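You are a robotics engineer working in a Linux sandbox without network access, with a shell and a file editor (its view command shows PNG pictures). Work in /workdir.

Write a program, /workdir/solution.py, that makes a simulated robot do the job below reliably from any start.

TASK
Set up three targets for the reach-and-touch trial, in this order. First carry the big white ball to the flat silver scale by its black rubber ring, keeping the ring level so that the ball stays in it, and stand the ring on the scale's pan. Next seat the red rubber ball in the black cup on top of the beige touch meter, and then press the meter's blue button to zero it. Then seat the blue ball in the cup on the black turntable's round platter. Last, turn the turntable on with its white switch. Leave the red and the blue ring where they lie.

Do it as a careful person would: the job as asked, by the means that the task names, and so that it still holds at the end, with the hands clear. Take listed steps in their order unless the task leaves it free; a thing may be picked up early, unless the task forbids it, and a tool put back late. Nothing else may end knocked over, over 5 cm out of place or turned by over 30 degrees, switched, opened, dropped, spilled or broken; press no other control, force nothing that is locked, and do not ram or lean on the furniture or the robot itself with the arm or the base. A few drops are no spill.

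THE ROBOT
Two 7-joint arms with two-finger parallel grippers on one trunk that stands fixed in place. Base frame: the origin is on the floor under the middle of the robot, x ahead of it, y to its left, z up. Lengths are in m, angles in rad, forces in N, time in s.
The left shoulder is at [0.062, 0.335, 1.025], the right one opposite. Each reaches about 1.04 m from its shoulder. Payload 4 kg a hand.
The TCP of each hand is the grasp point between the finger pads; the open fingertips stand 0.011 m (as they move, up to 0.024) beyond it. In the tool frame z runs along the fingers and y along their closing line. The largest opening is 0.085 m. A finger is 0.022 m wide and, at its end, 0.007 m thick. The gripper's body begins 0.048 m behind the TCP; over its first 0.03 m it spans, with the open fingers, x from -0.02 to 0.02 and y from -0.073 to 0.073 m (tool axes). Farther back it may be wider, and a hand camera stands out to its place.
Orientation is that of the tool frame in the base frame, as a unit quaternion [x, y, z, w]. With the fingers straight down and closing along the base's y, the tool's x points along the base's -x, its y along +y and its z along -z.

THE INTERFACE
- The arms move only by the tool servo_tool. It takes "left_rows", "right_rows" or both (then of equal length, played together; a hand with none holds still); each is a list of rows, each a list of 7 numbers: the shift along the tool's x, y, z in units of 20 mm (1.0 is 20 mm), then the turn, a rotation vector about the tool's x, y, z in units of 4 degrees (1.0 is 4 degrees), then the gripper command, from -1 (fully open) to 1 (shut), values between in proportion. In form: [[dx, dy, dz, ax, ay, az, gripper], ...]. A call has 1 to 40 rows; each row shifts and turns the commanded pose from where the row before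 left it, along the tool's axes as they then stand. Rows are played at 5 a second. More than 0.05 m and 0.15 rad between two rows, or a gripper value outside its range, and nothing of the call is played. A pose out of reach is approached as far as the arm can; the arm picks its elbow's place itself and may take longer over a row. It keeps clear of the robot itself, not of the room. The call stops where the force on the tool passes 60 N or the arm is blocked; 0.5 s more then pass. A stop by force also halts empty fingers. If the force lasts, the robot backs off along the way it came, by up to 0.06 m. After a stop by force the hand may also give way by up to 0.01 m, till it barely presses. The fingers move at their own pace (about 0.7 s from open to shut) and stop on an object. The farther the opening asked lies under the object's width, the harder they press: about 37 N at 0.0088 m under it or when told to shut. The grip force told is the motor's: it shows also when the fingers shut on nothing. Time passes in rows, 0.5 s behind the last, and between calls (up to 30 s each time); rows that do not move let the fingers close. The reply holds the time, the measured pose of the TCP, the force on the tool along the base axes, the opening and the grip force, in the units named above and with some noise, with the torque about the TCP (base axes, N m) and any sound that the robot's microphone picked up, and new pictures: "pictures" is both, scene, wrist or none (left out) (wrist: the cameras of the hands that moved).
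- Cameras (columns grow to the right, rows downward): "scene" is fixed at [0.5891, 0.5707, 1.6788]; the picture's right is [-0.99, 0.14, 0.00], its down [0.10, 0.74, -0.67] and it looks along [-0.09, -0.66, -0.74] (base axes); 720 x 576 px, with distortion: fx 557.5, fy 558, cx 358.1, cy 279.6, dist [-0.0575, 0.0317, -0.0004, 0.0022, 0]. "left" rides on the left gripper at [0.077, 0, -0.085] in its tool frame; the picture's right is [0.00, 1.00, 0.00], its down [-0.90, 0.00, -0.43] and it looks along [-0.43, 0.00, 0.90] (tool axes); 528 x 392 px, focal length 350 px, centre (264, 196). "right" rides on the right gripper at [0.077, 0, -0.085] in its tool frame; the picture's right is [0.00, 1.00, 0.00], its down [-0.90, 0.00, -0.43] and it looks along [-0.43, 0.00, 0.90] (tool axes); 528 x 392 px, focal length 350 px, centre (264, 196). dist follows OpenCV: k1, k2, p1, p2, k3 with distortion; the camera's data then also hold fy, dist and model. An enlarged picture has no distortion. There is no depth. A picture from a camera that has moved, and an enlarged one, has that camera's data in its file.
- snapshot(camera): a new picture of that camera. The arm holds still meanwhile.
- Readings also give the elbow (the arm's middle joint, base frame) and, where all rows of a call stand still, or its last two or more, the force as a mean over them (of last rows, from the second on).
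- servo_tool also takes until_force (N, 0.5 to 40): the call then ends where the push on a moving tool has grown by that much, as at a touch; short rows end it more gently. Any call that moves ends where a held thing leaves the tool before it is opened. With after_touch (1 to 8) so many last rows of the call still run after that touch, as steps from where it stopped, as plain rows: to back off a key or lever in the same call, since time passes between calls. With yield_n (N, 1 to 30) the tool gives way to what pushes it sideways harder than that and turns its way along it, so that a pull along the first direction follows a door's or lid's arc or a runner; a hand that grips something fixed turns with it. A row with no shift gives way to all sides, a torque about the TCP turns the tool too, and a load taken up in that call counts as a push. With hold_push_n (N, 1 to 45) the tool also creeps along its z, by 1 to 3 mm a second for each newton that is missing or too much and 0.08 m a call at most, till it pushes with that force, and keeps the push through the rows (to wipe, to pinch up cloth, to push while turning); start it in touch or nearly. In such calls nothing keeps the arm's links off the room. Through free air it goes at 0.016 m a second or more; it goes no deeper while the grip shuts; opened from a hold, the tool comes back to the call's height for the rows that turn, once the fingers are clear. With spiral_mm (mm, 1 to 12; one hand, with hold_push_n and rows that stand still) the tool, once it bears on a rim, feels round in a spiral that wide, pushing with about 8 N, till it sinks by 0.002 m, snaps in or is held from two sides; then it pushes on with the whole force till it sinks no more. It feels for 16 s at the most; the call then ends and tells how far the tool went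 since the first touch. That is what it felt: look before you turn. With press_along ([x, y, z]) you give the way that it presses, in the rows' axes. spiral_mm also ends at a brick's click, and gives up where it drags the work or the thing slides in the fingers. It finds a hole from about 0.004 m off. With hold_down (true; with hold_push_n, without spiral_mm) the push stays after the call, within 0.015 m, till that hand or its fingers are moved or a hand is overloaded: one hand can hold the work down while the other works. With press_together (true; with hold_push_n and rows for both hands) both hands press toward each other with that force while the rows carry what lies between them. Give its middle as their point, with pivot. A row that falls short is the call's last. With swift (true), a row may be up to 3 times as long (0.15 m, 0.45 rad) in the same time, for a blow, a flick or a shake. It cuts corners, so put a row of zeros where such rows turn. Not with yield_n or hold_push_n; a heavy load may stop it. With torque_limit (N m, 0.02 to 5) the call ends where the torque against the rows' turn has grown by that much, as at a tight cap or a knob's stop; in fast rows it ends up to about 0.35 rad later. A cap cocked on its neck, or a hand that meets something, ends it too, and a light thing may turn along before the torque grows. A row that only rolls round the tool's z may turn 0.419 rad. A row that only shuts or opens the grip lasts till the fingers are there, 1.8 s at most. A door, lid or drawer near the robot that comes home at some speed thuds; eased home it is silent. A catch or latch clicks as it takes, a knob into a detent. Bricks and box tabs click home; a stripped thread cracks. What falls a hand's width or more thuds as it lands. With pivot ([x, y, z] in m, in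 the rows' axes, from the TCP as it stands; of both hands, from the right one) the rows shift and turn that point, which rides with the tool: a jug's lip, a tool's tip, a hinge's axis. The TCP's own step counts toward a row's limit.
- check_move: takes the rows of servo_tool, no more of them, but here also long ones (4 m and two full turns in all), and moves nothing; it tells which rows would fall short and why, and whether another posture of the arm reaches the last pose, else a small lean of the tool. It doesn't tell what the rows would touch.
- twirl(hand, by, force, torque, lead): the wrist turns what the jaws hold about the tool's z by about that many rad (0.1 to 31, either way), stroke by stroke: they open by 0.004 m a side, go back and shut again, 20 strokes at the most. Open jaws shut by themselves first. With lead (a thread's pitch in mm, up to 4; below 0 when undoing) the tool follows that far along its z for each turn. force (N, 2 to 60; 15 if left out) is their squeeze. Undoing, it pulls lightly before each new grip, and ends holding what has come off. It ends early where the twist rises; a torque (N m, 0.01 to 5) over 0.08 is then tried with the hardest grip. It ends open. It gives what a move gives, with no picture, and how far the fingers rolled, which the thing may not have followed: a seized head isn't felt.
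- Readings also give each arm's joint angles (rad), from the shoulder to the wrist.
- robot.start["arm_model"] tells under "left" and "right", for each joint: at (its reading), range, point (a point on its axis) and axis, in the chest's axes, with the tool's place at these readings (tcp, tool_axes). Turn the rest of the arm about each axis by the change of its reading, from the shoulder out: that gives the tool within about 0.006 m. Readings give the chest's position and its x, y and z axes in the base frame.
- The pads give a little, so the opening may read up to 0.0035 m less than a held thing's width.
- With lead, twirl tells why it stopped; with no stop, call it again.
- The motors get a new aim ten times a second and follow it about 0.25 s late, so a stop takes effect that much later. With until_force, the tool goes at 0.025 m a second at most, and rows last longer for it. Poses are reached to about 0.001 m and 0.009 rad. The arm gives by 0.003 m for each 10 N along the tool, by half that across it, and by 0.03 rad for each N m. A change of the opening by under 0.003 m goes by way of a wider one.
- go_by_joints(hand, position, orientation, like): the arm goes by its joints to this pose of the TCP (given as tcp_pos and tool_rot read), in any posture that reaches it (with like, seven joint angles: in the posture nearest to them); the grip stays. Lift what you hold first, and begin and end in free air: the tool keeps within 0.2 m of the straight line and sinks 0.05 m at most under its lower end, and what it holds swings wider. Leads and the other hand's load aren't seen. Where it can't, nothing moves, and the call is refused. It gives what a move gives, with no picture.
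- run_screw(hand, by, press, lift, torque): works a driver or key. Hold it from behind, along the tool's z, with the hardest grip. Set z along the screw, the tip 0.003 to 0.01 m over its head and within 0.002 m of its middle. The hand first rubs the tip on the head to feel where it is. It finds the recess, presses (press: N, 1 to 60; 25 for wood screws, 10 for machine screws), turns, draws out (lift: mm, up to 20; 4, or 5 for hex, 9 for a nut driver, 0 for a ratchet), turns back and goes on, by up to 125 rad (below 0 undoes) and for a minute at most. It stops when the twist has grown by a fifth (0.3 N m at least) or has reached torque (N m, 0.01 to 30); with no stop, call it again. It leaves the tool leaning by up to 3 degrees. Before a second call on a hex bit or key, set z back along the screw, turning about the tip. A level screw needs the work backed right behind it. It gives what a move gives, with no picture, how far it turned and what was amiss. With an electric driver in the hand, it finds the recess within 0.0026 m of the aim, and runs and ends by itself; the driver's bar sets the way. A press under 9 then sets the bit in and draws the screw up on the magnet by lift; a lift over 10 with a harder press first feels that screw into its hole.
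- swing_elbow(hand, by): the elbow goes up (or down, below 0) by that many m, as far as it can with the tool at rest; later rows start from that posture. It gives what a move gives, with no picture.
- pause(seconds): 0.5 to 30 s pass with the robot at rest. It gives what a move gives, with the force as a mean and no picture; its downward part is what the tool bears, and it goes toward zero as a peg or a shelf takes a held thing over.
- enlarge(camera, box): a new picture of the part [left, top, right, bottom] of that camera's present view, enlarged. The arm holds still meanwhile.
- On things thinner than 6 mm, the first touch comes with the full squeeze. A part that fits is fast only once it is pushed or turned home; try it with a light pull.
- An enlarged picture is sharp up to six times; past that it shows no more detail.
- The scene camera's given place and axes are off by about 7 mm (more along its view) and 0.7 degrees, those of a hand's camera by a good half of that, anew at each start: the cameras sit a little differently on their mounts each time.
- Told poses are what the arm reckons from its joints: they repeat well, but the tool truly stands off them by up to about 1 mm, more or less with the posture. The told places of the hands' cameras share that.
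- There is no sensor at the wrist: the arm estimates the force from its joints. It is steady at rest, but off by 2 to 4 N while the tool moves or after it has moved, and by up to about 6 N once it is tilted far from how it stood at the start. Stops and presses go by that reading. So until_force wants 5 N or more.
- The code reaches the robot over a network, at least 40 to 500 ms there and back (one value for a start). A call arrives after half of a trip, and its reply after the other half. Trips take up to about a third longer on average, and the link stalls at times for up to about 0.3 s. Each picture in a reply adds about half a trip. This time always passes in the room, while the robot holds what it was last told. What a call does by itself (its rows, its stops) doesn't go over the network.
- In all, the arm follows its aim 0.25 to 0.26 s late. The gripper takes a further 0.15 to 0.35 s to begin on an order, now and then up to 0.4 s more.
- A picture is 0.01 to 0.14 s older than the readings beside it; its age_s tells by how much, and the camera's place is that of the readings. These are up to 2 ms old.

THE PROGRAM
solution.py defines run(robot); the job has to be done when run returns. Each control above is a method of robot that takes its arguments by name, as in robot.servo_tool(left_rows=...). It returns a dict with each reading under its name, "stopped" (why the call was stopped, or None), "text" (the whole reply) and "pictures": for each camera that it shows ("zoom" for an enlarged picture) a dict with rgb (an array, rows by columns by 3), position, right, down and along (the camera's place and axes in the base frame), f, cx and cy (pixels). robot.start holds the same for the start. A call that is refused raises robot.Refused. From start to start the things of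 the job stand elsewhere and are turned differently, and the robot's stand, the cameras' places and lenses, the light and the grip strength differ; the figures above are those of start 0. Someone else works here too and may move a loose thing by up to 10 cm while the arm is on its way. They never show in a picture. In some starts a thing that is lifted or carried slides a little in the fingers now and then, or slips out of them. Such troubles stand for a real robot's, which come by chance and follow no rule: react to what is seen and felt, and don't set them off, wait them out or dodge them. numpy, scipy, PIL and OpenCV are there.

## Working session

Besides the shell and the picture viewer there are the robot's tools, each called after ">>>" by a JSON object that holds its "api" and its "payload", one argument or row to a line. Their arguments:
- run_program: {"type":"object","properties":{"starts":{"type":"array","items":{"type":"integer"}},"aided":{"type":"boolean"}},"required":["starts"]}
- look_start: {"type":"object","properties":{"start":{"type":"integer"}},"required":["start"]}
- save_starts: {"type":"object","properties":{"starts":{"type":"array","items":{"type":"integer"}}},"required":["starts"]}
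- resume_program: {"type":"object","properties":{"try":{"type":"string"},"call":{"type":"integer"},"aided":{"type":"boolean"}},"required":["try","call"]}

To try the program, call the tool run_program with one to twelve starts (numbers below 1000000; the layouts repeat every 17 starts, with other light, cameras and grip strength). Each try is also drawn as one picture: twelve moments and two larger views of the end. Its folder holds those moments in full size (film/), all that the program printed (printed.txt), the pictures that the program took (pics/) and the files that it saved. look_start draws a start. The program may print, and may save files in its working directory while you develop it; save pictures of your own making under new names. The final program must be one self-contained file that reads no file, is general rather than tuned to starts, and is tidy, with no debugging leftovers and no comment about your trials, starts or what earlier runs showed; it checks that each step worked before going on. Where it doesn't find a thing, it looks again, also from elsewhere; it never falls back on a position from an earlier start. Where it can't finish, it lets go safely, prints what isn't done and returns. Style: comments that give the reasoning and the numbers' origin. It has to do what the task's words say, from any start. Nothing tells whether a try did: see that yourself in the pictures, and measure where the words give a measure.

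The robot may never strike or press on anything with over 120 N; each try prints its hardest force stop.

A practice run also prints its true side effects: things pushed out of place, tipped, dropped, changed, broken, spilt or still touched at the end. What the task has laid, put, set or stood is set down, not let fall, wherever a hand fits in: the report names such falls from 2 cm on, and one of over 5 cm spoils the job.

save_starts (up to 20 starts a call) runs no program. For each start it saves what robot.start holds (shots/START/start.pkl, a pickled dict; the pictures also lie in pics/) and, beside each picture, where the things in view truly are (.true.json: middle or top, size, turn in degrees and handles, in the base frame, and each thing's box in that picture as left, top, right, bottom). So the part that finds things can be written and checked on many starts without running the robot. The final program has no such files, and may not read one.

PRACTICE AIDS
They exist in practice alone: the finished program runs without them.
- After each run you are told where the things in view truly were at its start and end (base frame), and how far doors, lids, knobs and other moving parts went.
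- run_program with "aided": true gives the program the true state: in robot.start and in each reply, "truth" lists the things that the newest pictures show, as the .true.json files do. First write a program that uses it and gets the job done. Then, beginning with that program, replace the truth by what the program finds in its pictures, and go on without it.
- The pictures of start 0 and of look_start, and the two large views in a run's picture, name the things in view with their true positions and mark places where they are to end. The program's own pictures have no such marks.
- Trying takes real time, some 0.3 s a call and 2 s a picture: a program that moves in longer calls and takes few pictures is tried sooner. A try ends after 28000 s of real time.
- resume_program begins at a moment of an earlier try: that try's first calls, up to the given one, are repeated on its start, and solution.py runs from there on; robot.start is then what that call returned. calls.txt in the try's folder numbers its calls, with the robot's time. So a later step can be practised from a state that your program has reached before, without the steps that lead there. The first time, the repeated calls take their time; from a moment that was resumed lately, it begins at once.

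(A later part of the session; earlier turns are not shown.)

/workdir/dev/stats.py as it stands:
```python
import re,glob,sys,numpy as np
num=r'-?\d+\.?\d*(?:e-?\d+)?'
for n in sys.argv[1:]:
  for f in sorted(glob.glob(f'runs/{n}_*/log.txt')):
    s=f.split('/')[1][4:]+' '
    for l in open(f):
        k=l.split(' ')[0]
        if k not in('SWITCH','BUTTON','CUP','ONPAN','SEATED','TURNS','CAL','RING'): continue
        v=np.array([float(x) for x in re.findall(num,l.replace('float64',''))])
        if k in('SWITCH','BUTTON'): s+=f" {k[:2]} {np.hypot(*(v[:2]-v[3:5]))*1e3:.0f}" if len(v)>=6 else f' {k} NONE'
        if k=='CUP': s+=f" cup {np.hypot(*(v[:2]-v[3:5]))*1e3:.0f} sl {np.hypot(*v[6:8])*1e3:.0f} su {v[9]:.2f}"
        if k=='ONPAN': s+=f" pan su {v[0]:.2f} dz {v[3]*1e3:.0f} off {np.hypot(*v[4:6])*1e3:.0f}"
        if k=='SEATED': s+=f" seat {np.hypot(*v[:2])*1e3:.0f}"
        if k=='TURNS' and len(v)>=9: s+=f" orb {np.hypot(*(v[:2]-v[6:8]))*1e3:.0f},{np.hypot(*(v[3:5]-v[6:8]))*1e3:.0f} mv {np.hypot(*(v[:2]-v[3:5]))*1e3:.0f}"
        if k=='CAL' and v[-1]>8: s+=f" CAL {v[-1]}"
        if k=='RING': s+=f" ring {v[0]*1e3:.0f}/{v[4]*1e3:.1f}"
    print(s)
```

>>> {"api": "run_program", "payload": {
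  "starts": [208,210,125,126,127,128,129,130,131,132,133,134],
  "aided": true
}}

```text
start 208: the program ran to its end; ended at 277 s after 145 calls; force stops 0; side effects: none; picture: runs/026_start208/film.png
truly, at the start (base frame, m): rubber ball ring middle [0.71, -0.32, 0.857], turned -90.0 degrees; bench scale pan top [0.488, -0.14, 0.868], turned -90.0 degrees; red ball middle [0.52, -0.28, 0.88], turned -90.0 degrees; touch meter seat top [0.76, -0.07, 0.917], turned -90.0 degrees; zero button middle [0.629, -0.115, 0.909], slid to -0.0 (shut 0.0, open 0.004); blue ball middle [0.48, 0.18, 0.878], turned -90.0 degrees; turntable cup top [0.775, 0.145, 0.914], turned -90.0 degrees; turntable switch middle [0.622, 0.27, 0.905], turned to -25.0 degrees (shut -25.0, open 25.0); rubber ball ring middle [0.48, 0.18, 0.857], turned -90.0 degrees; speed dial middle [0.628, 0.12, 0.91], turned to -50.0 degrees (shut -50.0, open 50.0); touch meter switch middle [0.633, -0.022, 0.91], turned to 25.0 degrees (shut -25.0, open 25.0)
truly, at the end (base frame, m): rubber ball ring middle [0.494, -0.138, 0.875], turned -83.0 degrees; red ball middle [0.759, -0.07, 0.947], turned -120.0 degrees; touch meter seat top [0.76, -0.07, 0.917], turned -90.0 degrees; zero button middle [0.629, -0.115, 0.909], slid to -0.0 (shut 0.0, open 0.004); blue ball middle [0.809, 0.219, 0.941], turned 49.0 degrees; turntable cup top [0.807, 0.221, 0.914], turned 44.0 degrees; turntable switch middle [0.632, 0.27, 0.905], turned to 25.0 degrees (shut -25.0, open 25.0); roll timer switch middle [0.723, 0.455, 0.9], turned to -25.0 degrees (shut -25.0, open 25.0); touch probe middle [0.46, 0.369, 0.86], turned -90.0 degrees; reset button middle [0.73, 0.385, 0.899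], slid to -0.0 (shut 0.0, open 0.004); rubber ball ring middle [0.52, -0.28, 0.857], turned -90.0 degrees; white ball middle [0.494, -0.138, 0.92], turned -77.0 degrees; rubber ball ring middle [0.48, 0.18, 0.857], turned -90.0 degrees; bench scale tare button middle [0.384, -0.195, 0.869], slid to -0.0 (shut 0.0, open 0.002); speed dial middle [0.628, 0.12, 0.91], turned to -50.0 degrees (shut -50.0, open 50.0); turntable platter middle [0.781, 0.195, 0.906], turned to 854.0 degrees (shut 0.0, open 360.0)
truly, parts that move: zero button slides from 0 (shut) to 4 (open) mm: -0 at the start, -0 to 3.7 on the way, -0 at the end; turntable switch turns from -25 (shut) to 25 (open) degrees: -25 at the start, -25 to 25 on the way, 25 at the end; speed dial turns from -50 (shut) to 50 (open) degrees: -50 at the start, -50 to -50 on the way, -50 at the end; touch meter switch turns from -25 (shut) to 25 (open) degrees: 25 at the start, 25 to 25 on the way, 25 at the end; turntable platter turns from 0 (shut) to 360 (open) degrees: 0 at the start, 0 to 854 on the way, 854 at the end; touch meter cup slides from -1 (shut) to 6 (open) mm: 0 at the start, 0 to 2.2 on the way, 0.8 at the end; reset button slides from 0 (shut) to 4 (open) mm: -0 at the start, -0 to -0 on the way, -0 at the end; roll timer switch turns from -25 (shut) to 25 (open) degrees: -25 at the start, -25 to -25 on the way, -25 at the end
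Trying to stand the white ball's ring on the scale: it found no way there; nothing moved

start 210: the program ran to its end; ended at 247 s after 119 calls; force stops 0; side effects: none; picture: runs/026_start210/film.png
truly, at the start (base frame, m): rubber ball ring middle [0.76, -0.27, 0.857], turned -90.0 degrees; bench scale pan top [0.538, 0.022, 0.868], turned -90.0 degrees; red ball middle [0.57, -0.23, 0.88], turned -90.0 degrees; touch meter seat top [0.81, -0.02, 0.917], turned -90.0 degrees; zero button middle [0.679, -0.065, 0.909], slid to -0.0 (shut 0.0, open 0.004); blue ball middle [0.53, 0.23, 0.878], turned -90.0 degrees; turntable cup top [0.825, 0.195, 0.914], turned -90.0 degrees; turntable switch middle [0.672, 0.32, 0.905], turned to -25.0 degrees (shut -25.0, open 25.0); rubber ball ring middle [0.53, 0.23, 0.857], turned -90.0 degrees; speed dial middle [0.678, 0.17, 0.91], turned to -50.0 degrees (shut -50.0, open 50.0); bench scale middle [0.52, 0.022, 0.859], turned -90.0 degrees; bench scale tare button middle [0.434, -0.033, 0.869], slid to -0.0 (shut 0.0, open 0.002); touch meter switch middle [0.683, 0.028, 0.91], turned to 25.0 degrees (shut -25.0, open 25.0); rubber ball ring middle [0.57, -0.23, 0.857], turned -90.0 degrees
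truly, at the end (base frame, m): rubber ball ring middle [0.542, 0.024, 0.875], turned -78.0 degrees; red ball middle [0.811, -0.021, 0.947], turned -78.0 degrees; touch meter seat top [0.81, -0.02, 0.917], turned -90.0 degrees; zero button middle [0.679, -0.065, 0.909], slid to -0.0 (shut 0.0, open 0.004); blue ball middle [0.864, 0.261, 0.941], turned 38.0 degrees; turntable cup top [0.861, 0.267, 0.914], turned 36.0 degrees; turntable switch middle [0.682, 0.32, 0.905], turned to 25.0 degrees (shut -25.0, open 25.0); touch probe middle [0.51, 0.531, 0.86], turned -90.0 degrees; roll timer switch middle [0.773, 0.505, 0.9], turned to -25.0 degrees (shut -25.0, open 25.0); reset button middle [0.78, 0.435, 0.899], slid to -0.0 (shut 0.0, open 0.004); rubber ball ring middle [0.53, 0.23, 0.857], turned -90.0 degrees; rubber ball ring middle [0.57, -0.23, 0.857], turned -90.0 degrees; speed dial middle [0.678, 0.17, 0.91], turned to -50.0 degrees (shut -50.0, open 50.0); turntable platter middle [0.831, 0.244, 0.906], turned to 846.5 degrees (shut 0.0, open 360.0)
truly, parts that move: zero button slides from 0 (shut) to 4 (open) mm: -0 at the start, -0 to 3.6 on the way, -0 at the end; turntable switch turns from -25 (shut) to 25 (open) degrees: -25 at the start, -25 to 25 on the way, 25 at the end; speed dial turns from -50 (shut) to 50 (open) degrees: -50 at the start, -50 to -50 on the way, -50 at the end; bench scale tare button slides from 0 (shut) to 2 (open) mm: -0 at the start, -0 to -0 on the way, -0 at the end; touch meter switch turns from -25 (shut) to 25 (open) degrees: 25 at the start, 25 to 25 on the way, 25 at the end; turntable platter turns from 0 (shut) to 360 (open) degrees: 0 at the start, 0 to 846.5 on the way, 846.5 at the end; touch meter cup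 slides from -1 (shut) to 6 (open) mm: 0 at the start, 0 to 1.8 on the way, 0.8 at the end; reset button slides from 0 (shut) to 4 (open) mm: -0 at the start, -0 to -0 on the way, -0 at the end

start 125: the program ran to its end; ended at 278 s after 120 calls; force stops 0; side effects: none; picture: runs/026_start125/film.png
truly, at the start (base frame, m): rubber ball ring middle [0.76, -0.27, 0.857], turned -90.0 degrees; bench scale pan top [0.538, 0.022, 0.868], turned -90.0 degrees; red ball middle [0.57, -0.23, 0.88], turned -90.0 degrees; touch meter seat top [0.81, -0.02, 0.917], turned -90.0 degrees; zero button middle [0.679, -0.065, 0.909], slid to -0.0 (shut 0.0, open 0.004); blue ball middle [0.53, 0.23, 0.878], turned -90.0 degrees; turntable cup top [0.825, 0.195, 0.914], turned -90.0 degrees; turntable switch middle [0.672, 0.32, 0.905], turned to -25.0 degrees (shut -25.0, open 25.0); bench scale tare button middle [0.434, -0.033, 0.869], slid to -0.0 (shut 0.0, open 0.002); rubber ball ring middle [0.53, 0.23, 0.857], turned -90.0 degrees; rubber ball ring middle [0.57, -0.23, 0.857], turned -90.0 degrees; bench scale middle [0.52, 0.022, 0.859], turned -90.0 degrees; speed dial middle [0.678, 0.17, 0.91], turned to -50.0 degrees (shut -50.0, open 50.0); touch meter switch middle [0.683, 0.028, 0.91], turned to 25.0 degrees (shut -25.0, open 25.0); white ball middle [0.76, -0.27, 0.902], turned -90.0 degrees
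truly, at the end (base frame, m): rubber ball ring middle [0.542, 0.021, 0.875], turned -76.0 degrees; red ball middle [0.809, -0.021, 0.947], turned -79.0 degrees; touch meter seat top [0.81, -0.02, 0.917], turned -90.0 degrees; zero button middle [0.679, -0.065, 0.909], slid to -0.0 (shut 0.0, open 0.004); blue ball middle [0.785, 0.221, 0.941], turned -150.0 degrees; turntable cup top [0.785, 0.219, 0.914], turned -151.0 degrees; turntable switch middle [0.682, 0.32, 0.905], turned to 25.0 degrees (shut -25.0, open 25.0); touch probe middle [0.51, 0.531, 0.86], turned -90.0 degrees; roll timer switch middle [0.773, 0.505, 0.9], turned to -25.0 degrees (shut -25.0, open 25.0); reset button middle [0.78, 0.435, 0.899], slid to -0.0 (shut 0.0, open 0.004); rubber ball ring middle [0.53, 0.23, 0.857], turned -90.0 degrees; rubber ball ring middle [0.57, -0.23, 0.857], turned -90.0 degrees; speed dial middle [0.678, 0.17, 0.91], turned to -50.0 degrees (shut -50.0, open 50.0); turntable platter middle [0.818, 0.236, 0.906], turned to 1018.5 degrees (shut 0.0, open 360.0)
truly, parts that move: zero button slides from 0 (shut) to 4 (open) mm: -0 at the start, -0 to 4 on the way, -0 at the end; turntable switch turns from -25 (shut) to 25 (open) degrees: -25 at the start, -25 to 25 on the way, 25 at the end; bench scale tare button slides from 0 (shut) to 2 (open) mm: -0 at the start, -0 to -0 on the way, -0 at the end; speed dial turns from -50 (shut) to 50 (open) degrees: -50 at the start, -50 to -50 on the way, -50 at the end; touch meter switch turns from -25 (shut) to 25 (open) degrees: 25 at the start, 25 to 25 on the way, 25 at the end; turntable platter turns from 0 (shut) to 360 (open) degrees: 0 at the start, 0 to 1018.5 on the way, 1018.5 at the end; touch meter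 cup slides from -1 (shut) to 6 (open) mm: 0 at the start, 0 to 1.7 on the way, 0.8 at the end; reset button slides from 0 (shut) to 4 (open) mm: -0 at the start, -0 to -0 on the way, -0 at the end

start 126: the program ran to its end; ended at 256 s after 118 calls; force stops 0; side effects: none; picture: runs/026_start126/film.png
truly, at the start (base frame, m): rubber ball ring middle [0.71, -0.32, 0.857], turned -90.0 degrees; bench scale pan top [0.488, -0.131, 0.868], turned -90.0 degrees; red ball middle [0.52, -0.28, 0.88], turned -90.0 degrees; touch meter seat top [0.76, -0.07, 0.917], turned -90.0 degrees; zero button middle [0.629, -0.115, 0.909], slid to -0.0 (shut 0.0, open 0.004); blue ball middle [0.48, 0.18, 0.878], turned -90.0 degrees; turntable cup top [0.775, 0.145, 0.914], turned -90.0 degrees; turntable switch middle [0.622, 0.27, 0.905], turned to -25.0 degrees (shut -25.0, open 25.0); rubber ball ring middle [0.48, 0.18, 0.857], turned -90.0 degrees; speed dial middle [0.628, 0.12, 0.91], turned to -50.0 degrees (shut -50.0, open 50.0); touch meter switch middle [0.633, -0.022, 0.91], turned to 25.0 degrees (shut -25.0, open 25.0); bench scale middle [0.47, -0.131, 0.859], turned -90.0 degrees; touch probe middle [0.46, 0.378, 0.86], turned -90.0 degrees; bench scale tare button middle [0.384, -0.186, 0.869], slid to -0.0 (shut 0.0, open 0.002)
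truly, at the end (base frame, m): rubber ball ring middle [0.489, -0.127, 0.875], turned -84.0 degrees; red ball middle [0.761, -0.072, 0.947], turned -104.0 degrees; touch meter seat top [0.76, -0.07, 0.917], turned -90.0 degrees; zero button middle [0.629, -0.115, 0.909], slid to -0.0 (shut 0.0, open 0.004); blue ball middle [0.782, 0.234, 0.941], turned 87.0 degrees; turntable cup top [0.781, 0.235, 0.914], turned 83.0 degrees; turntable switch middle [0.632, 0.27, 0.905], turned to 25.0 degrees (shut -25.0, open 25.0); touch probe middle [0.46, 0.378, 0.86], turned -90.0 degrees; roll timer switch middle [0.723, 0.455, 0.9], turned to -25.0 degrees (shut -25.0, open 25.0); reset button middle [0.73, 0.385, 0.899], slid to -0.0 (shut 0.0, open 0.004); rubber ball ring middle [0.52, -0.28, 0.857], turned -90.0 degrees; white ball middle [0.489, -0.127, 0.92], turned -86.0 degrees; rubber ball ring middle [0.48, 0.18, 0.857], turned -90.0 degrees; speed dial middle [0.628, 0.12, 0.91], turned to -50.0 degrees (shut -50.0, open 50.0); turntable platter middle [0.776, 0.197, 0.906], turned to 893.0 degrees (shut 0.0, open 360.0); bench scale tare button middle [0.384, -0.186, 0.869], slid to -0.0 (shut 0.0, open 0.002)
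truly, parts that move: zero button slides from 0 (shut) to 4 (open) mm: -0 at the start, -0 to 4 on the way, -0 at the end; turntable switch turns from -25 (shut) to 25 (open) degrees: -25 at the start, -25 to 25 on the way, 25 at the end; speed dial turns from -50 (shut) to 50 (open) degrees: -50 at the start, -50 to -50 on the way, -50 at the end; touch meter switch turns from -25 (shut) to 25 (open) degrees: 25 at the start, 25 to 25 on the way, 25 at the end; bench scale tare button slides from 0 (shut) to 2 (open) mm: -0 at the start, -0 to -0 on the way, -0 at the end; turntable platter turns from 0 (shut) to 360 (open) degrees: 0 at the start, 0 to 893 on the way, 893 at the end; touch meter cup slides from -1 (shut) to 6 (open) mm: 0 at the start, 0 to 2.4 on the way, 0.8 at the end; reset button slides from 0 (shut) to 4 (open) mm: -0 at the start, -0 to -0 on the way, -0 at the end

start 127: the program ran to its end; ended at 234 s after 118 calls; force stops 0; side effects: none; picture: runs/026_start127/film.png
truly, at the start (base frame, m): rubber ball ring middle [0.71, -0.32, 0.857], turned -90.0 degrees; bench scale pan top [0.488, 0.008, 0.868], turned -90.0 degrees; red ball middle [0.52, -0.28, 0.88], turned -90.0 degrees; touch meter seat top [0.76, -0.07, 0.917], turned -90.0 degrees; zero button middle [0.629, -0.115, 0.909], slid to -0.0 (shut 0.0, open 0.004); blue ball middle [0.48, 0.18, 0.878], turned -90.0 degrees; turntable cup top [0.775, 0.145, 0.914], turned -90.0 degrees; turntable switch middle [0.622, 0.27, 0.905], turned to -25.0 degrees (shut -25.0, open 25.0); rubber ball ring middle [0.48, 0.18, 0.857], turned -90.0 degrees; speed dial middle [0.628, 0.12, 0.91], turned to -50.0 degrees (shut -50.0, open 50.0); bench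 scale middle [0.47, 0.008, 0.859], turned -90.0 degrees; bench scale tare button middle [0.384, -0.047, 0.869], slid to -0.0 (shut 0.0, open 0.002); touch meter switch middle [0.633, -0.022, 0.91], turned to 25.0 degrees (shut -25.0, open 25.0); turntable platter middle [0.775, 0.182, 0.906], turned to 0.0 degrees (shut 0.0, open 360.0)
truly, at the end (base frame, m): rubber ball ring middle [0.486, 0.01, 0.875], turned -65.0 degrees; red ball middle [0.76, -0.071, 0.947], turned -76.0 degrees; touch meter seat top [0.76, -0.07, 0.917], turned -90.0 degrees; zero button middle [0.629, -0.115, 0.909], slid to -0.0 (shut 0.0, open 0.004); blue ball middle [0.806, 0.155, 0.941], turned -49.0 degrees; turntable cup top [0.802, 0.153, 0.914], turned -54.0 degrees; turntable switch middle [0.632, 0.27, 0.905], turned to 25.0 degrees (shut -25.0, open 25.0); roll timer switch middle [0.723, 0.455, 0.9], turned to -25.0 degrees (shut -25.0, open 25.0); reset button middle [0.73, 0.385, 0.899], slid to -0.0 (shut 0.0, open 0.004); touch probe middle [0.46, 0.517, 0.86], turned -90.0 degrees; rubber ball ring middle [0.52, -0.28, 0.857], turned -90.0 degrees; rubber ball ring middle [0.48, 0.18, 0.857], turned -90.0 degrees; speed dial middle [0.628, 0.12, 0.91], turned to -50.0 degrees (shut -50.0, open 50.0); turntable platter middle [0.78, 0.184, 0.906], turned to 756.1 degrees (shut 0.0, open 360.0)
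truly, parts that move: zero button slides from 0 (shut) to 4 (open) mm: -0 at the start, -0 to 3.7 on the way, -0 at the end; turntable switch turns from -25 (shut) to 25 (open) degrees: -25 at the start, -25 to 25 on the way, 25 at the end; speed dial turns from -50 (shut) to 50 (open) degrees: -50 at the start, -50 to -50 on the way, -50 at the end; bench scale tare button slides from 0 (shut) to 2 (open) mm: -0 at the start, -0 to -0 on the way, -0 at the end; touch meter switch turns from -25 (shut) to 25 (open) degrees: 25 at the start, 25 to 25 on the way, 25 at the end; turntable platter turns from 0 (shut) to 360 (open) degrees: 0 at the start, 0 to 756.1 on the way, 756.1 at the end; touch meter cup slides from -1 (shut) to 6 (open) mm: 0 at the start, 0 to 1.6 on the way, 0.8 at the end; reset button slides from 0 (shut) to 4 (open) mm: -0 at the start, -0 to -0 on the way, -0 at the end

start 128: the program ran to its end; ended at 231 s after 119 calls; force stops 0; side effects: none; picture: runs/026_start128/film.png
truly, at the start (base frame, m): rubber ball ring middle [0.66, -0.27, 0.857], turned -90.0 degrees; bench scale pan top [0.438, 0.056, 0.868], turned -90.0 degrees; red ball middle [0.47, -0.23, 0.88], turned -90.0 degrees; touch meter seat top [0.71, -0.02, 0.917], turned -90.0 degrees; zero button middle [0.579, -0.065, 0.909], slid to -0.0 (shut 0.0, open 0.004); blue ball middle [0.43, 0.23, 0.878], turned -90.0 degrees; turntable cup top [0.725, 0.195, 0.914], turned -90.0 degrees; turntable switch middle [0.572, 0.32, 0.905], turned to -25.0 degrees (shut -25.0, open 25.0); rubber ball ring middle [0.43, 0.23, 0.857], turned -90.0 degrees; speed dial middle [0.578, 0.17, 0.91], turned to -50.0 degrees (shut -50.0, open 50.0);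 bench scale middle [0.42, 0.056, 0.859], turned -90.0 degrees; touch meter switch middle [0.583, 0.028, 0.91], turned to 25.0 degrees (shut -25.0, open 25.0); bench scale tare button middle [0.334, 0.001, 0.869], slid to -0.0 (shut 0.0, open 0.002); turntable platter middle [0.725, 0.232, 0.906], turned to 0.0 degrees (shut 0.0, open 360.0); rubber ball ring middle [0.47, -0.23, 0.857], turned -90.0 degrees; reset button middle [0.68, 0.435, 0.899], slid to -0.0 (shut 0.0, open 0.004)
truly, at the end (base frame, m): rubber ball ring middle [0.439, 0.054, 0.875], turned -55.0 degrees; red ball middle [0.711, -0.02, 0.947], turned -64.0 degrees; touch meter seat top [0.71, -0.02, 0.917], turned -90.0 degrees; zero button middle [0.579, -0.065, 0.909], slid to -0.0 (shut 0.0, open 0.004); blue ball middle [0.76, 0.21, 0.941], turned 19.0 degrees; turntable cup top [0.757, 0.208, 0.914], turned -44.0 degrees; turntable switch middle [0.582, 0.32, 0.905], turned to 25.0 degrees (shut -25.0, open 25.0); reset button middle [0.68, 0.435, 0.899], slid to -0.0 (shut 0.0, open 0.004); speed dial middle [0.578, 0.17, 0.91], turned to -50.0 degrees (shut -50.0, open 50.0); turntable platter middle [0.731, 0.234, 0.906], turned to 765.7 degrees (shut 0.0, open 360.0); rubber ball ring middle [0.47, -0.23, 0.857], turned -90.0 degrees
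truly, parts that move: zero button slides from 0 (shut) to 4 (open) mm: -0 at the start, -0 to 4 on the way, -0 at the end; turntable switch turns from -25 (shut) to 25 (open) degrees: -25 at the start, -25 to 25 on the way, 25 at the end; speed dial turns from -50 (shut) to 50 (open) degrees: -50 at the start, -50 to -50 on the way, -50 at the end; touch meter switch turns from -25 (shut) to 25 (open) degrees: 25 at the start, 25 to 25 on the way, 25 at the end; bench scale tare button slides from 0 (shut) to 2 (open) mm: -0 at the start, -0 to -0 on the way, -0 at the end; turntable platter turns from 0 (shut) to 360 (open) degrees: 0 at the start, 0 to 765.7 on the way, 765.7 at the end; reset button slides from 0 (shut) to 4 (open) mm: -0 at the start, -0 to -0 on the way, -0 at the end; touch meter cup slides from -1 (shut) to 6 (open) mm: 0 at the start, 0 to 2.4 on the way, 0.8 at the end

start 129: the program ran to its end; ended at 227 s after 119 calls; force stops 0; side effects: none; picture: runs/026_start129/film.png
truly, at the start (base frame, m): rubber ball ring middle [0.76, -0.32, 0.857], turned -90.0 degrees; bench scale pan top [0.538, -0.095, 0.868], turned -90.0 degrees; red ball middle [0.57, -0.28, 0.88], turned -90.0 degrees; touch meter seat top [0.81, -0.07, 0.917], turned -90.0 degrees; zero button middle [0.679, -0.115, 0.909], slid to -0.0 (shut 0.0, open 0.004); blue ball middle [0.53, 0.18, 0.878], turned -90.0 degrees; turntable cup top [0.825, 0.145, 0.914], turned -90.0 degrees; turntable switch middle [0.672, 0.27, 0.905], turned to -25.0 degrees (shut -25.0, open 25.0); rubber ball ring middle [0.53, 0.18, 0.857], turned -90.0 degrees
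truly, at the end (base frame, m): rubber ball ring middle [0.535, -0.094, 0.875], turned -75.0 degrees; red ball middle [0.81, -0.07, 0.947], turned -76.0 degrees; touch meter seat top [0.81, -0.07, 0.917], turned -90.0 degrees; zero button middle [0.679, -0.115, 0.909], slid to -0.0 (shut 0.0, open 0.004); blue ball middle [0.867, 0.204, 0.941], turned 22.0 degrees; turntable cup top [0.868, 0.203, 0.914], turned 17.0 degrees; turntable switch middle [0.682, 0.27, 0.905], turned to 25.0 degrees (shut -25.0, open 25.0); touch probe middle [0.51, 0.414, 0.86], turned -90.0 degrees; roll timer switch middle [0.773, 0.455, 0.9], turned to -25.0 degrees (shut -25.0, open 25.0); rubber ball ring middle [0.57, -0.28, 0.857], turned -90.0 degrees; reset button middle [0.78, 0.385, 0.899], slid to -0.0 (shut 0.0, open 0.004); rubber ball ring middle [0.53, 0.18, 0.857], turned -90.0 degrees; white ball middle [0.535, -0.094, 0.92], turned -73.0 degrees; bench scale tare button middle [0.434, -0.15, 0.869], slid to -0.0 (shut 0.0, open 0.002); speed dial middle [0.678, 0.12, 0.91], turned to -50.0 degrees (shut -50.0, open 50.0)
truly, parts that move: zero button slides from 0 (shut) to 4 (open) mm: -0 at the start, -0 to 4 on the way, -0 at the end; turntable switch turns from -25 (shut) to 25 (open) degrees: -25 at the start, -25 to 25 on the way, 25 at the end; speed dial turns from -50 (shut) to 50 (open) degrees: -50 at the start, -50 to -50 on the way, -50 at the end; touch meter switch turns from -25 (shut) to 25 (open) degrees: 25 at the start, 25 to 25 on the way, 25 at the end; turntable platter turns from 0 (shut) to 360 (open) degrees: 0 at the start, -0.4 to 608.1 on the way, 608.1 at the end; touch meter cup slides from -1 (shut) to 6 (open) mm: 0 at the start, 0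 to 2.2 on the way, 0.8 at the end; reset button slides from 0 (shut) to 4 (open) mm: -0 at the start, -0 to -0 on the way, -0 at the end; bench scale tare button slides from 0 (shut) to 2 (open) mm: -0 at the start, -0 to -0 on the way, -0 at the end

start 130: the program ran to its end; ended at 244 s after 118 calls; force stops 0; side effects: none; picture: runs/026_start130/film.png
truly, at the start (base frame, m): rubber ball ring middle [0.71, -0.27, 0.857], turned -90.0 degrees; bench scale pan top [0.488, 0.065, 0.868], turned -90.0 degrees; red ball middle [0.52, -0.23, 0.88], turned -90.0 degrees; touch meter seat top [0.76, -0.02, 0.917], turned -90.0 degrees; zero button middle [0.629, -0.065, 0.909], slid to -0.0 (shut 0.0, open 0.004); blue ball middle [0.48, 0.23, 0.878], turned -90.0 degrees; turntable cup top [0.775, 0.195, 0.914], turned -90.0 degrees; turntable switch middle [0.622, 0.32, 0.905], turned to -25.0 degrees (shut -25.0, open 25.0); rubber ball ring middle [0.48, 0.23, 0.857], turned -90.0 degrees; speed dial middle [0.628, 0.17, 0.91], turned to -50.0 degrees (shut -50.0, open 50.0); bench scale middle [0.47, 0.065, 0.859], turned -90.0 degrees; bench scale tare button middle [0.384, 0.01, 0.869], slid to -0.0 (shut 0.0, open 0.002); touch meter switch middle [0.633, 0.028, 0.91], turned to 25.0 degrees (shut -25.0, open 25.0); turntable platter middle [0.775, 0.232, 0.906], turned to 0.0 degrees (shut 0.0, open 360.0)
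truly, at the end (base frame, m): rubber ball ring middle [0.489, 0.065, 0.875], turned -65.0 degrees; red ball middle [0.759, -0.021, 0.947], turned -79.0 degrees; touch meter seat top [0.76, -0.02, 0.917], turned -90.0 degrees; zero button middle [0.629, -0.065, 0.909], slid to -0.0 (shut 0.0, open 0.004); blue ball middle [0.819, 0.251, 0.941], turned 14.0 degrees; turntable cup top [0.819, 0.248, 0.914], turned 11.0 degrees; turntable switch middle [0.632, 0.32, 0.905], turned to 25.0 degrees (shut -25.0, open 25.0); reset button middle [0.73, 0.435, 0.899], slid to -0.0 (shut 0.0, open 0.004); touch probe middle [0.46, 0.574, 0.86], turned -90.0 degrees; rubber ball ring middle [0.52, -0.23, 0.857], turned -90.0 degrees; rubber ball ring middle [0.48, 0.23, 0.857], turned -90.0 degrees; speed dial middle [0.628, 0.17, 0.91], turned to -50.0 degrees (shut -50.0, open 50.0); turntable platter middle [0.783, 0.241, 0.906], turned to 820.7 degrees (shut 0.0, open 360.0)
truly, parts that move: zero button slides from 0 (shut) to 4 (open) mm: -0 at the start, -0 to 4 on the way, -0 at the end; turntable switch turns from -25 (shut) to 25 (open) degrees: -25 at the start, -25 to 25 on the way, 25 at the end; speed dial turns from -50 (shut) to 50 (open) degrees: -50 at the start, -50 to -50 on the way, -50 at the end; bench scale tare button slides from 0 (shut) to 2 (open) mm: -0 at the start, -0 to -0 on the way, -0 at the end; touch meter switch turns from -25 (shut) to 25 (open) degrees: 25 at the start, 25 to 25 on the way, 25 at the end; turntable platter turns from 0 (shut) to 360 (open) degrees: 0 at the start, 0 to 820.7 on the way, 820.7 at the end; touch meter cup slides from -1 (shut) to 6 (open) mm: 0 at the start, 0 to 1.5 on the way, 0.8 at the end; reset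 button slides from 0 (shut) to 4 (open) mm: -0 at the start, -0 to -0 on the way, -0 at the end

start 131: the program ran to its end; ended at 270 s after 121 calls; force stops 0; side effects: none; picture: runs/026_start131/film.png
truly, at the start (base frame, m): rubber ball ring middle [0.76, -0.27, 0.857], turned -90.0 degrees; bench scale pan top [0.538, 0.016, 0.868], turned -90.0 degrees; red ball middle [0.57, -0.23, 0.88], turned -90.0 degrees; touch meter seat top [0.81, -0.02, 0.917], turned -90.0 degrees; zero button middle [0.679, -0.065, 0.909], slid to -0.0 (shut 0.0, open 0.004); blue ball middle [0.53, 0.23, 0.878], turned -90.0 degrees; turntable cup top [0.825, 0.195, 0.914], turned -90.0 degrees; turntable switch middle [0.672, 0.32, 0.905], turned to -25.0 degrees (shut -25.0, open 25.0); rubber ball ring middle [0.53, 0.23, 0.857], turned -90.0 degrees; speed dial middle [0.678, 0.17, 0.91], turned to -50.0 degrees (shut -50.0, open 50.0); bench scale middle [0.52, 0.016, 0.859], turned -90.0 degrees; bench scale tare button middle [0.434, -0.039, 0.869], slid to -0.0 (shut 0.0, open 0.002); touch meter switch middle [0.683, 0.028, 0.91], turned to 25.0 degrees (shut -25.0, open 25.0)
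truly, at the end (base frame, m): rubber ball ring middle [0.539, 0.014, 0.875], turned -75.0 degrees; red ball middle [0.811, -0.02, 0.947], turned -78.0 degrees; touch meter seat top [0.81, -0.02, 0.917], turned -90.0 degrees; zero button middle [0.679, -0.065, 0.909], slid to -0.0 (shut 0.0, open 0.004); blue ball middle [0.788, 0.265, 0.941], turned 148.0 degrees; turntable cup top [0.788, 0.265, 0.914], turned 146.0 degrees; turntable switch middle [0.682, 0.32, 0.905], turned to 25.0 degrees (shut -25.0, open 25.0); touch probe middle [0.51, 0.525, 0.86], turned -90.0 degrees; reset button middle [0.78, 0.435, 0.899], slid to -0.0 (shut 0.0, open 0.004); rubber ball ring middle [0.57, -0.23, 0.857], turned -90.0 degrees; rubber ball ring middle [0.53, 0.23, 0.857], turned -90.0 degrees; speed dial middle [0.678, 0.17, 0.91], turned to -50.0 degrees (shut -50.0, open 50.0); turntable platter middle [0.819, 0.244, 0.906], turned to 955.5 degrees (shut 0.0, open 360.0)
truly, parts that move: zero button slides from 0 (shut) to 4 (open) mm: -0 at the start, -0 to 4 on the way, -0 at the end; turntable switch turns from -25 (shut) to 25 (open) degrees: -25 at the start, -25 to 25 on the way, 25 at the end; speed dial turns from -50 (shut) to 50 (open) degrees: -50 at the start, -50 to -50 on the way, -50 at the end; bench scale tare button slides from 0 (shut) to 2 (open) mm: -0 at the start, -0 to -0 on the way, -0 at the end; touch meter switch turns from -25 (shut) to 25 (open) degrees: 25 at the start, 25 to 25 on the way, 25 at the end; turntable platter turns from 0 (shut) to 360 (open) degrees: 0 at the start, 0 to 955.5 on the way, 955.5 at the end; touch meter cup slides from -1 (shut) to 6 (open) mm: 0 at the start, 0 to 1.7 on the way, 0.8 at the end; reset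 button slides from 0 (shut) to 4 (open) mm: -0 at the start, -0 to -0 on the way, -0 at the end

start 132: the program ran to its end; ended at 233 s after 119 calls; force stops 0; side effects: none; picture: runs/026_start132/film.png
truly, at the start (base frame, m): rubber ball ring middle [0.71, -0.27, 0.857], turned -90.0 degrees; bench scale pan top [0.419, -0.02, 0.868], turned -90.0 degrees; red ball middle [0.52, -0.23, 0.88], turned -90.0 degrees; touch meter seat top [0.76, -0.02, 0.917], turned -90.0 degrees; zero button middle [0.629, -0.065, 0.909], slid to -0.0 (shut 0.0, open 0.004); blue ball middle [0.48, 0.23, 0.878], turned -90.0 degrees; turntable cup top [0.775, 0.195, 0.914], turned -90.0 degrees; turntable switch middle [0.622, 0.32, 0.905], turned to -25.0 degrees (shut -25.0, open 25.0); rubber ball ring middle [0.48, 0.23, 0.857], turned -90.0 degrees; speed dial middle [0.628, 0.17, 0.91], turned to -50.0 degrees (shut -50.0, open 50.0); bench scale tare button middle [0.315, -0.075, 0.869], slid to -0.0 (shut 0.0, open 0.002); bench scale middle [0.401, -0.02, 0.859], turned -90.0 degrees; touch meter switch middle [0.633, 0.028, 0.91], turned to 25.0 degrees (shut -25.0, open 25.0); rubber ball ring middle [0.52, -0.23, 0.857], turned -90.0 degrees; touch probe middle [0.391, 0.489, 0.86], turned -90.0 degrees; turntable platter middle [0.775, 0.232, 0.906], turned to 0.0 degrees (shut 0.0, open 360.0)
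truly, at the end (base frame, m): rubber ball ring middle [0.421, -0.021, 0.875], turned -55.0 degrees; red ball middle [0.759, -0.021, 0.947], turned -79.0 degrees; touch meter seat top [0.76, -0.02, 0.917], turned -90.0 degrees; zero button middle [0.629, -0.065, 0.909], slid to -0.0 (shut 0.0, open 0.004); blue ball middle [0.814, 0.217, 0.941], turned -30.0 degrees; turntable cup top [0.813, 0.216, 0.914], turned -32.0 degrees; turntable switch middle [0.632, 0.32, 0.905], turned to 25.0 degrees (shut -25.0, open 25.0); reset button middle [0.73, 0.435, 0.899], slid to -0.0 (shut 0.0, open 0.004); touch probe middle [0.391, 0.489, 0.86], turned -90.0 degrees; rubber ball ring middle [0.52, -0.23, 0.857], turned -90.0 degrees; rubber ball ring middle [0.48, 0.23, 0.857], turned -90.0 degrees; speed dial middle [0.628, 0.17, 0.91], turned to -50.0 degrees (shut -50.0, open 50.0); turntable platter middle [0.782, 0.236, 0.906], turned to 777.7 degrees (shut 0.0, open 360.0)
truly, parts that move: zero button slides from 0 (shut) to 4 (open) mm: -0 at the start, -0 to 3.6 on the way, -0 at the end; turntable switch turns from -25 (shut) to 25 (open) degrees: -25 at the start, -25 to 25 on the way, 25 at the end; speed dial turns from -50 (shut) to 50 (open) degrees: -50 at the start, -50 to -50 on the way, -50 at the end; bench scale tare button slides from 0 (shut) to 2 (open) mm: -0 at the start, -0 to -0 on the way, -0 at the end; touch meter switch turns from -25 (shut) to 25 (open) degrees: 25 at the start, 25 to 25 on the way, 25 at the end; turntable platter turns from 0 (shut) to 360 (open) degrees: 0 at the start, 0 to 777.7 on the way, 777.7 at the end; touch meter cup slides from -1 (shut) to 6 (open) mm: 0 at the start, 0 to 1.6 on the way, 0.8 at the end;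 reset button slides from 0 (shut) to 4 (open) mm: -0 at the start, -0 to -0 on the way, -0 at the end

start 133: the program ran to its end; ended at 264 s after 119 calls; force stops 0; side effects: none; picture: runs/026_start133/film.png
truly, at the start (base frame, m): rubber ball ring middle [0.66, -0.27, 0.857], turned -90.0 degrees; bench scale pan top [0.438, -0.056, 0.868], turned -90.0 degrees; red ball middle [0.47, -0.23, 0.88], turned -90.0 degrees; touch meter seat top [0.71, -0.02, 0.917], turned -90.0 degrees; zero button middle [0.579, -0.065, 0.909], slid to -0.0 (shut 0.0, open 0.004); blue ball middle [0.43, 0.23, 0.878], turned -90.0 degrees; turntable cup top [0.725, 0.195, 0.914], turned -90.0 degrees; turntable switch middle [0.572, 0.32, 0.905], turned to -25.0 degrees (shut -25.0, open 25.0); speed dial middle [0.578, 0.17, 0.91], turned to -50.0 degrees (shut -50.0, open 50.0); rubber ball ring middle [0.43, 0.23, 0.857], turned -90.0 degrees; touch meter switch middle [0.583, 0.028, 0.91], turned to 25.0 degrees (shut -25.0, open 25.0); bench scale middle [0.42, -0.056, 0.859], turned -90.0 degrees; turntable platter middle [0.725, 0.232, 0.906], turned to 0.0 degrees (shut 0.0, open 360.0); touch probe middle [0.41, 0.453, 0.86], turned -90.0 degrees; bench scale tare button middle [0.334, -0.111, 0.869], slid to -0.0 (shut 0.0, open 0.002); touch meter cup middle [0.71, -0.02, 0.92], slid to 0.0 (shut -0.001, open 0.006)
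truly, at the end (base frame, m): rubber ball ring middle [0.437, -0.054, 0.875], turned -66.0 degrees; red ball middle [0.711, -0.021, 0.947], turned -64.0 degrees; touch meter seat top [0.71, -0.02, 0.917], turned -90.0 degrees; zero button middle [0.579, -0.065, 0.909], slid to -0.0 (shut 0.0, open 0.004); blue ball middle [0.723, 0.285, 0.941], turned 154.0 degrees; turntable cup top [0.725, 0.285, 0.914], turned 91.0 degrees; turntable switch middle [0.582, 0.32, 0.905], turned to 25.0 degrees (shut -25.0, open 25.0); reset button middle [0.68, 0.435, 0.899], slid to -0.0 (shut 0.0, open 0.004); roll timer switch middle [0.673, 0.505, 0.9], turned to -25.0 degrees (shut -25.0, open 25.0); touch probe middle [0.41, 0.453, 0.86], turned -90.0 degrees; turntable platter middle [0.725, 0.248, 0.906], turned to 900.6 degrees (shut 0.0, open 360.0); speed dial middle [0.578, 0.17, 0.91], turned to -50.0 degrees (shut -50.0, open 50.0); rubber ball ring middle [0.47, -0.23, 0.857], turned -90.0 degrees; rubber ball ring middle [0.43, 0.23, 0.857], turned -90.0 degrees
truly, parts that move: zero button slides from 0 (shut) to 4 (open) mm: -0 at the start, -0 to 4 on the way, -0 at the end; turntable switch turns from -25 (shut) to 25 (open) degrees: -25 at the start, -25 to 25 on the way, 25 at the end; speed dial turns from -50 (shut) to 50 (open) degrees: -50 at the start, -50 to -50 on the way, -50 at the end; touch meter switch turns from -25 (shut) to 25 (open) degrees: 25 at the start, 25 to 25 on the way, 25 at the end; turntable platter turns from 0 (shut) to 360 (open) degrees: 0 at the start, 0 to 900.6 on the way, 900.6 at the end; bench scale tare button slides from 0 (shut) to 2 (open) mm: -0 at the start, -0 to -0 on the way, -0 at the end; touch meter cup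 slides from -1 (shut) to 6 (open) mm: 0 at the start, 0 to 2.6 on the way, 0.8 at the end; reset button slides from 0 (shut) to 4 (open) mm: -0 at the start, -0 to -0 on the way, -0 at the end

start 134: the program ran to its end; ended at 299 s after 148 calls; force stops 1, the hardest at 72 N; side effects: white ball on the floor; ball ring was dropped, not set down; rubber ball ring was let fall 7 cm into its place; picture: runs/026_start134/film.png
truly, at the start (base frame, m): rubber ball ring middle [0.66, -0.32, 0.857], turned -90.0 degrees; bench scale pan top [0.438, -0.116, 0.868], turned -90.0 degrees; red ball middle [0.47, -0.28, 0.88], turned -90.0 degrees; touch meter seat top [0.71, -0.07, 0.917], turned -90.0 degrees; zero button middle [0.579, -0.115, 0.909], slid to -0.0 (shut 0.0, open 0.004); blue ball middle [0.43, 0.18, 0.878], turned -90.0 degrees; turntable cup top [0.725, 0.145, 0.914], turned -90.0 degrees; turntable switch middle [0.572, 0.27, 0.905], turned to -25.0 degrees (shut -25.0, open 25.0); bench scale middle [0.42, -0.116, 0.859], turned -90.0 degrees; rubber ball ring middle [0.43, 0.18, 0.857], turned -90.0 degrees; bench scale tare button middle [0.334, -0.171, 0.869], slid to -0.0 (shut 0.0, open 0.002); speed dial middle [0.578, 0.12, 0.91], turned to -50.0 degrees (shut -50.0, open 50.0); rubber ball ring middle [0.47, -0.28, 0.857], turned -90.0 degrees; touch meter switch middle [0.583, -0.022, 0.91], turned to 25.0 degrees (shut -25.0, open 25.0); white ball middle [0.66, -0.32, 0.902], turned -90.0 degrees; touch probe middle [0.41, 0.393, 0.86], turned -90.0 degrees
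truly, at the end (base frame, m): rubber ball ring middle [0.536, -0.239, 0.857], turned -79.0 degrees; bench scale pan top [0.438, -0.116, 0.868], turned -90.0 degrees; red ball middle [0.47, -0.28, 0.88], turned -90.0 degrees; touch meter seat top [0.71, -0.07, 0.917], turned -90.0 degrees; zero button middle [0.579, -0.115, 0.909], slid to -0.0 (shut 0.0, open 0.004); blue ball middle [0.43, 0.18, 0.878], turned -90.0 degrees; turntable cup top [0.725, 0.145, 0.914], turned -90.0 degrees; turntable switch middle [0.572, 0.27, 0.905], turned to -25.0 degrees (shut -25.0, open 25.0); reset button middle [0.68, 0.385, 0.899], slid to -0.0 (shut 0.0, open 0.004); roll timer switch middle [0.673, 0.455, 0.9], turned to -25.0 degrees (shut -25.0, open 25.0); touch meter switch middle [0.583, -0.022, 0.91], turned to 25.0 degrees (shut -25.0, open 25.0); bench scale middle [0.42, -0.116, 0.859], turned -90.0 degrees; speed dial middle [0.578, 0.12, 0.91], turned to -50.0 degrees (shut -50.0, open 50.0); turntable platter middle [0.725, 0.182, 0.906], turned to 0.0 degrees (shut 0.0, open 360.0); touch meter cup middle [0.71, -0.07, 0.92], slid to 0.0 (shut -0.001, open 0.006); bench scale tare button middle [0.334, -0.171, 0.869], slid to -0.0 (shut 0.0, open 0.002)
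truly, parts that move: zero button slides from 0 (shut) to 4 (open) mm: -0 at the start, -0 to -0 on the way, -0 at the end; turntable switch turns from -25 (shut) to 25 (open) degrees: -25 at the start, -25 to -25 on the way, -25 at the end; bench scale tare button slides from 0 (shut) to 2 (open) mm: -0 at the start, -0 to -0 on the way, -0 at the end; speed dial turns from -50 (shut) to 50 (open) degrees: -50 at the start, -50 to -50 on the way, -50 at the end; touch meter switch turns from -25 (shut) to 25 (open) degrees: 25 at the start, 25 to 25 on the way, 25 at the end; turntable platter turns from 0 (shut) to 360 (open) degrees: 0 at the start, 0 to 0 on the way, 0 at the end; touch meter cup slides from -1 (shut) to 6 (open) mm: 0 at the start, 0 to 0 on the way, 0 at the end; reset button slides from 0 (shut) to 4 (open) mm: -0 at the start, -0 to -0 on the way, -0 at the end
Trying to stand the white ball's ring on the scale: the right hand was stopped: stopped in row 13 (right hand): the force on the tool passed its limit at 72 N (the readings are from after the stop); t
Trying to stand the white ball's ring on the scale: not found anywhere: white
Trying to stand the white ball's ring on the scale: not found anywhere: white
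Trying to stand the white ball's ring on the scale: not found anywhere: white
Trying to stand the white ball's ring on the scale: not found anywhere: white
Trying to stand the white ball's ring on the scale: not found anywhere: white
Not done: stand the white ball's ring on the scale; seat the red ball on the meter; zero the meter; seat the blue ball on the turntable; switch the turntable on
```

```bash
cd /workdir; python dev/stats.py 026; grep -h "^Trying\|^Not done" runs/026_*/log.txt | cut -c1-160
```

```text
start125  ring 6/74.3 pan su 0.86 dz -3 off 2 cup 6 sl 1 su 0.85 seat 1 BU 9 cup 2 sl 1 su 0.76 seat 2 SW 2 orb 46,44 mv 81
start126  ring 6/74.0 pan su 0.93 dz -2 off 3 cup 18 sl 0 su 0.83 seat 1 BU 8 cup 6 sl 1 su 0.81 seat 1 SW 6 orb 42,45 mv 78
start127  ring 6/74.4 pan su 0.97 dz 8 off 6 cup 11 sl 1 su 0.81 seat 1 BU 5 cup 1 sl 1 su 0.82 seat 4 SW 2 orb 46,49 mv 66
start128  ring 6/74.8 pan su 0.96 dz 5 off 3 cup 4 sl 1 su 0.85 seat 0 BU 6 cup 1 sl 1 su 0.81 seat 2 SW 1 orb 46,47 mv 59
start129  ring 6/74.7 pan su 0.79 dz -1 off 4 cup 14 sl 6 su 0.93 seat 0 BU 6 cup 5 sl 0 su 0.77 seat 1 SW 7 orb 40,50 mv 64
start130  ring 6/75.1 pan su 0.92 dz 5 off 5 cup 4 sl 0 su 0.86 seat 1 BU 5 cup 3 sl 2 su 0.82 seat 2 SW 4 orb 42,48 mv 74
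start131  ring 6/75.1 pan su 0.96 dz 0 off 0 cup 2 sl 2 su 0.85 seat 1 BU 2 cup 2 sl 1 su 0.72 seat 1 SW 2 orb 44,47 mv 83
start132  ring 6/74.9 pan su 0.94 dz 2 off 0 cup 6 sl 1 su 0.94 seat 2 BU 7 cup 7 sl 2 su 0.82 seat 1 SW 8 orb 41,41 mv 64
start133  ring 6/75.1 pan su 0.93 dz 1 off 3 cup 2 sl 1 su 0.93 seat 1 BU 3 cup 3 sl 1 su 0.81 seat 1 SW 4 orb 47,46 mv 79
start134  ring 6/75.2
start208  ring 6/73.9 pan su 0.94 dz -4 off 4 cup 16 sl 3 su 0.82 seat 1 BU 12 cup 5 sl 2 su 0.79 seat 1 SW 7 orb 38,43 mv 67
start210  ring 6/74.9 pan su 0.79 dz -9 off 5 cup 8 sl 1 su 0.89 seat 1 BU 10 cup 4 sl 0 su 0.83 seat 4 SW 6 orb 43,37 mv 66
Trying to stand the white ball's ring on the scale: the right hand was stopped: stopped in row 13 (right hand): the force on the tool passed its limit at 72 N (
Trying to stand the white ball's ring on the scale: not found anywhere: white
Trying to stand the white ball's ring on the scale: not found anywhere: white
Trying to stand the white ball's ring on the scale: not found anywhere: white
Trying to stand the white ball's ring on the scale: not found anywhere: white
Trying to stand the white ball's ring on the scale: not found anywhere: white
Not done: stand the white ball's ring on the scale; seat the red ball on the meter; zero the meter; seat the blue ball on the turntable; switch the turntable on
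Trying to stand the white ball's ring on the scale: it found no way there; nothing moved
```

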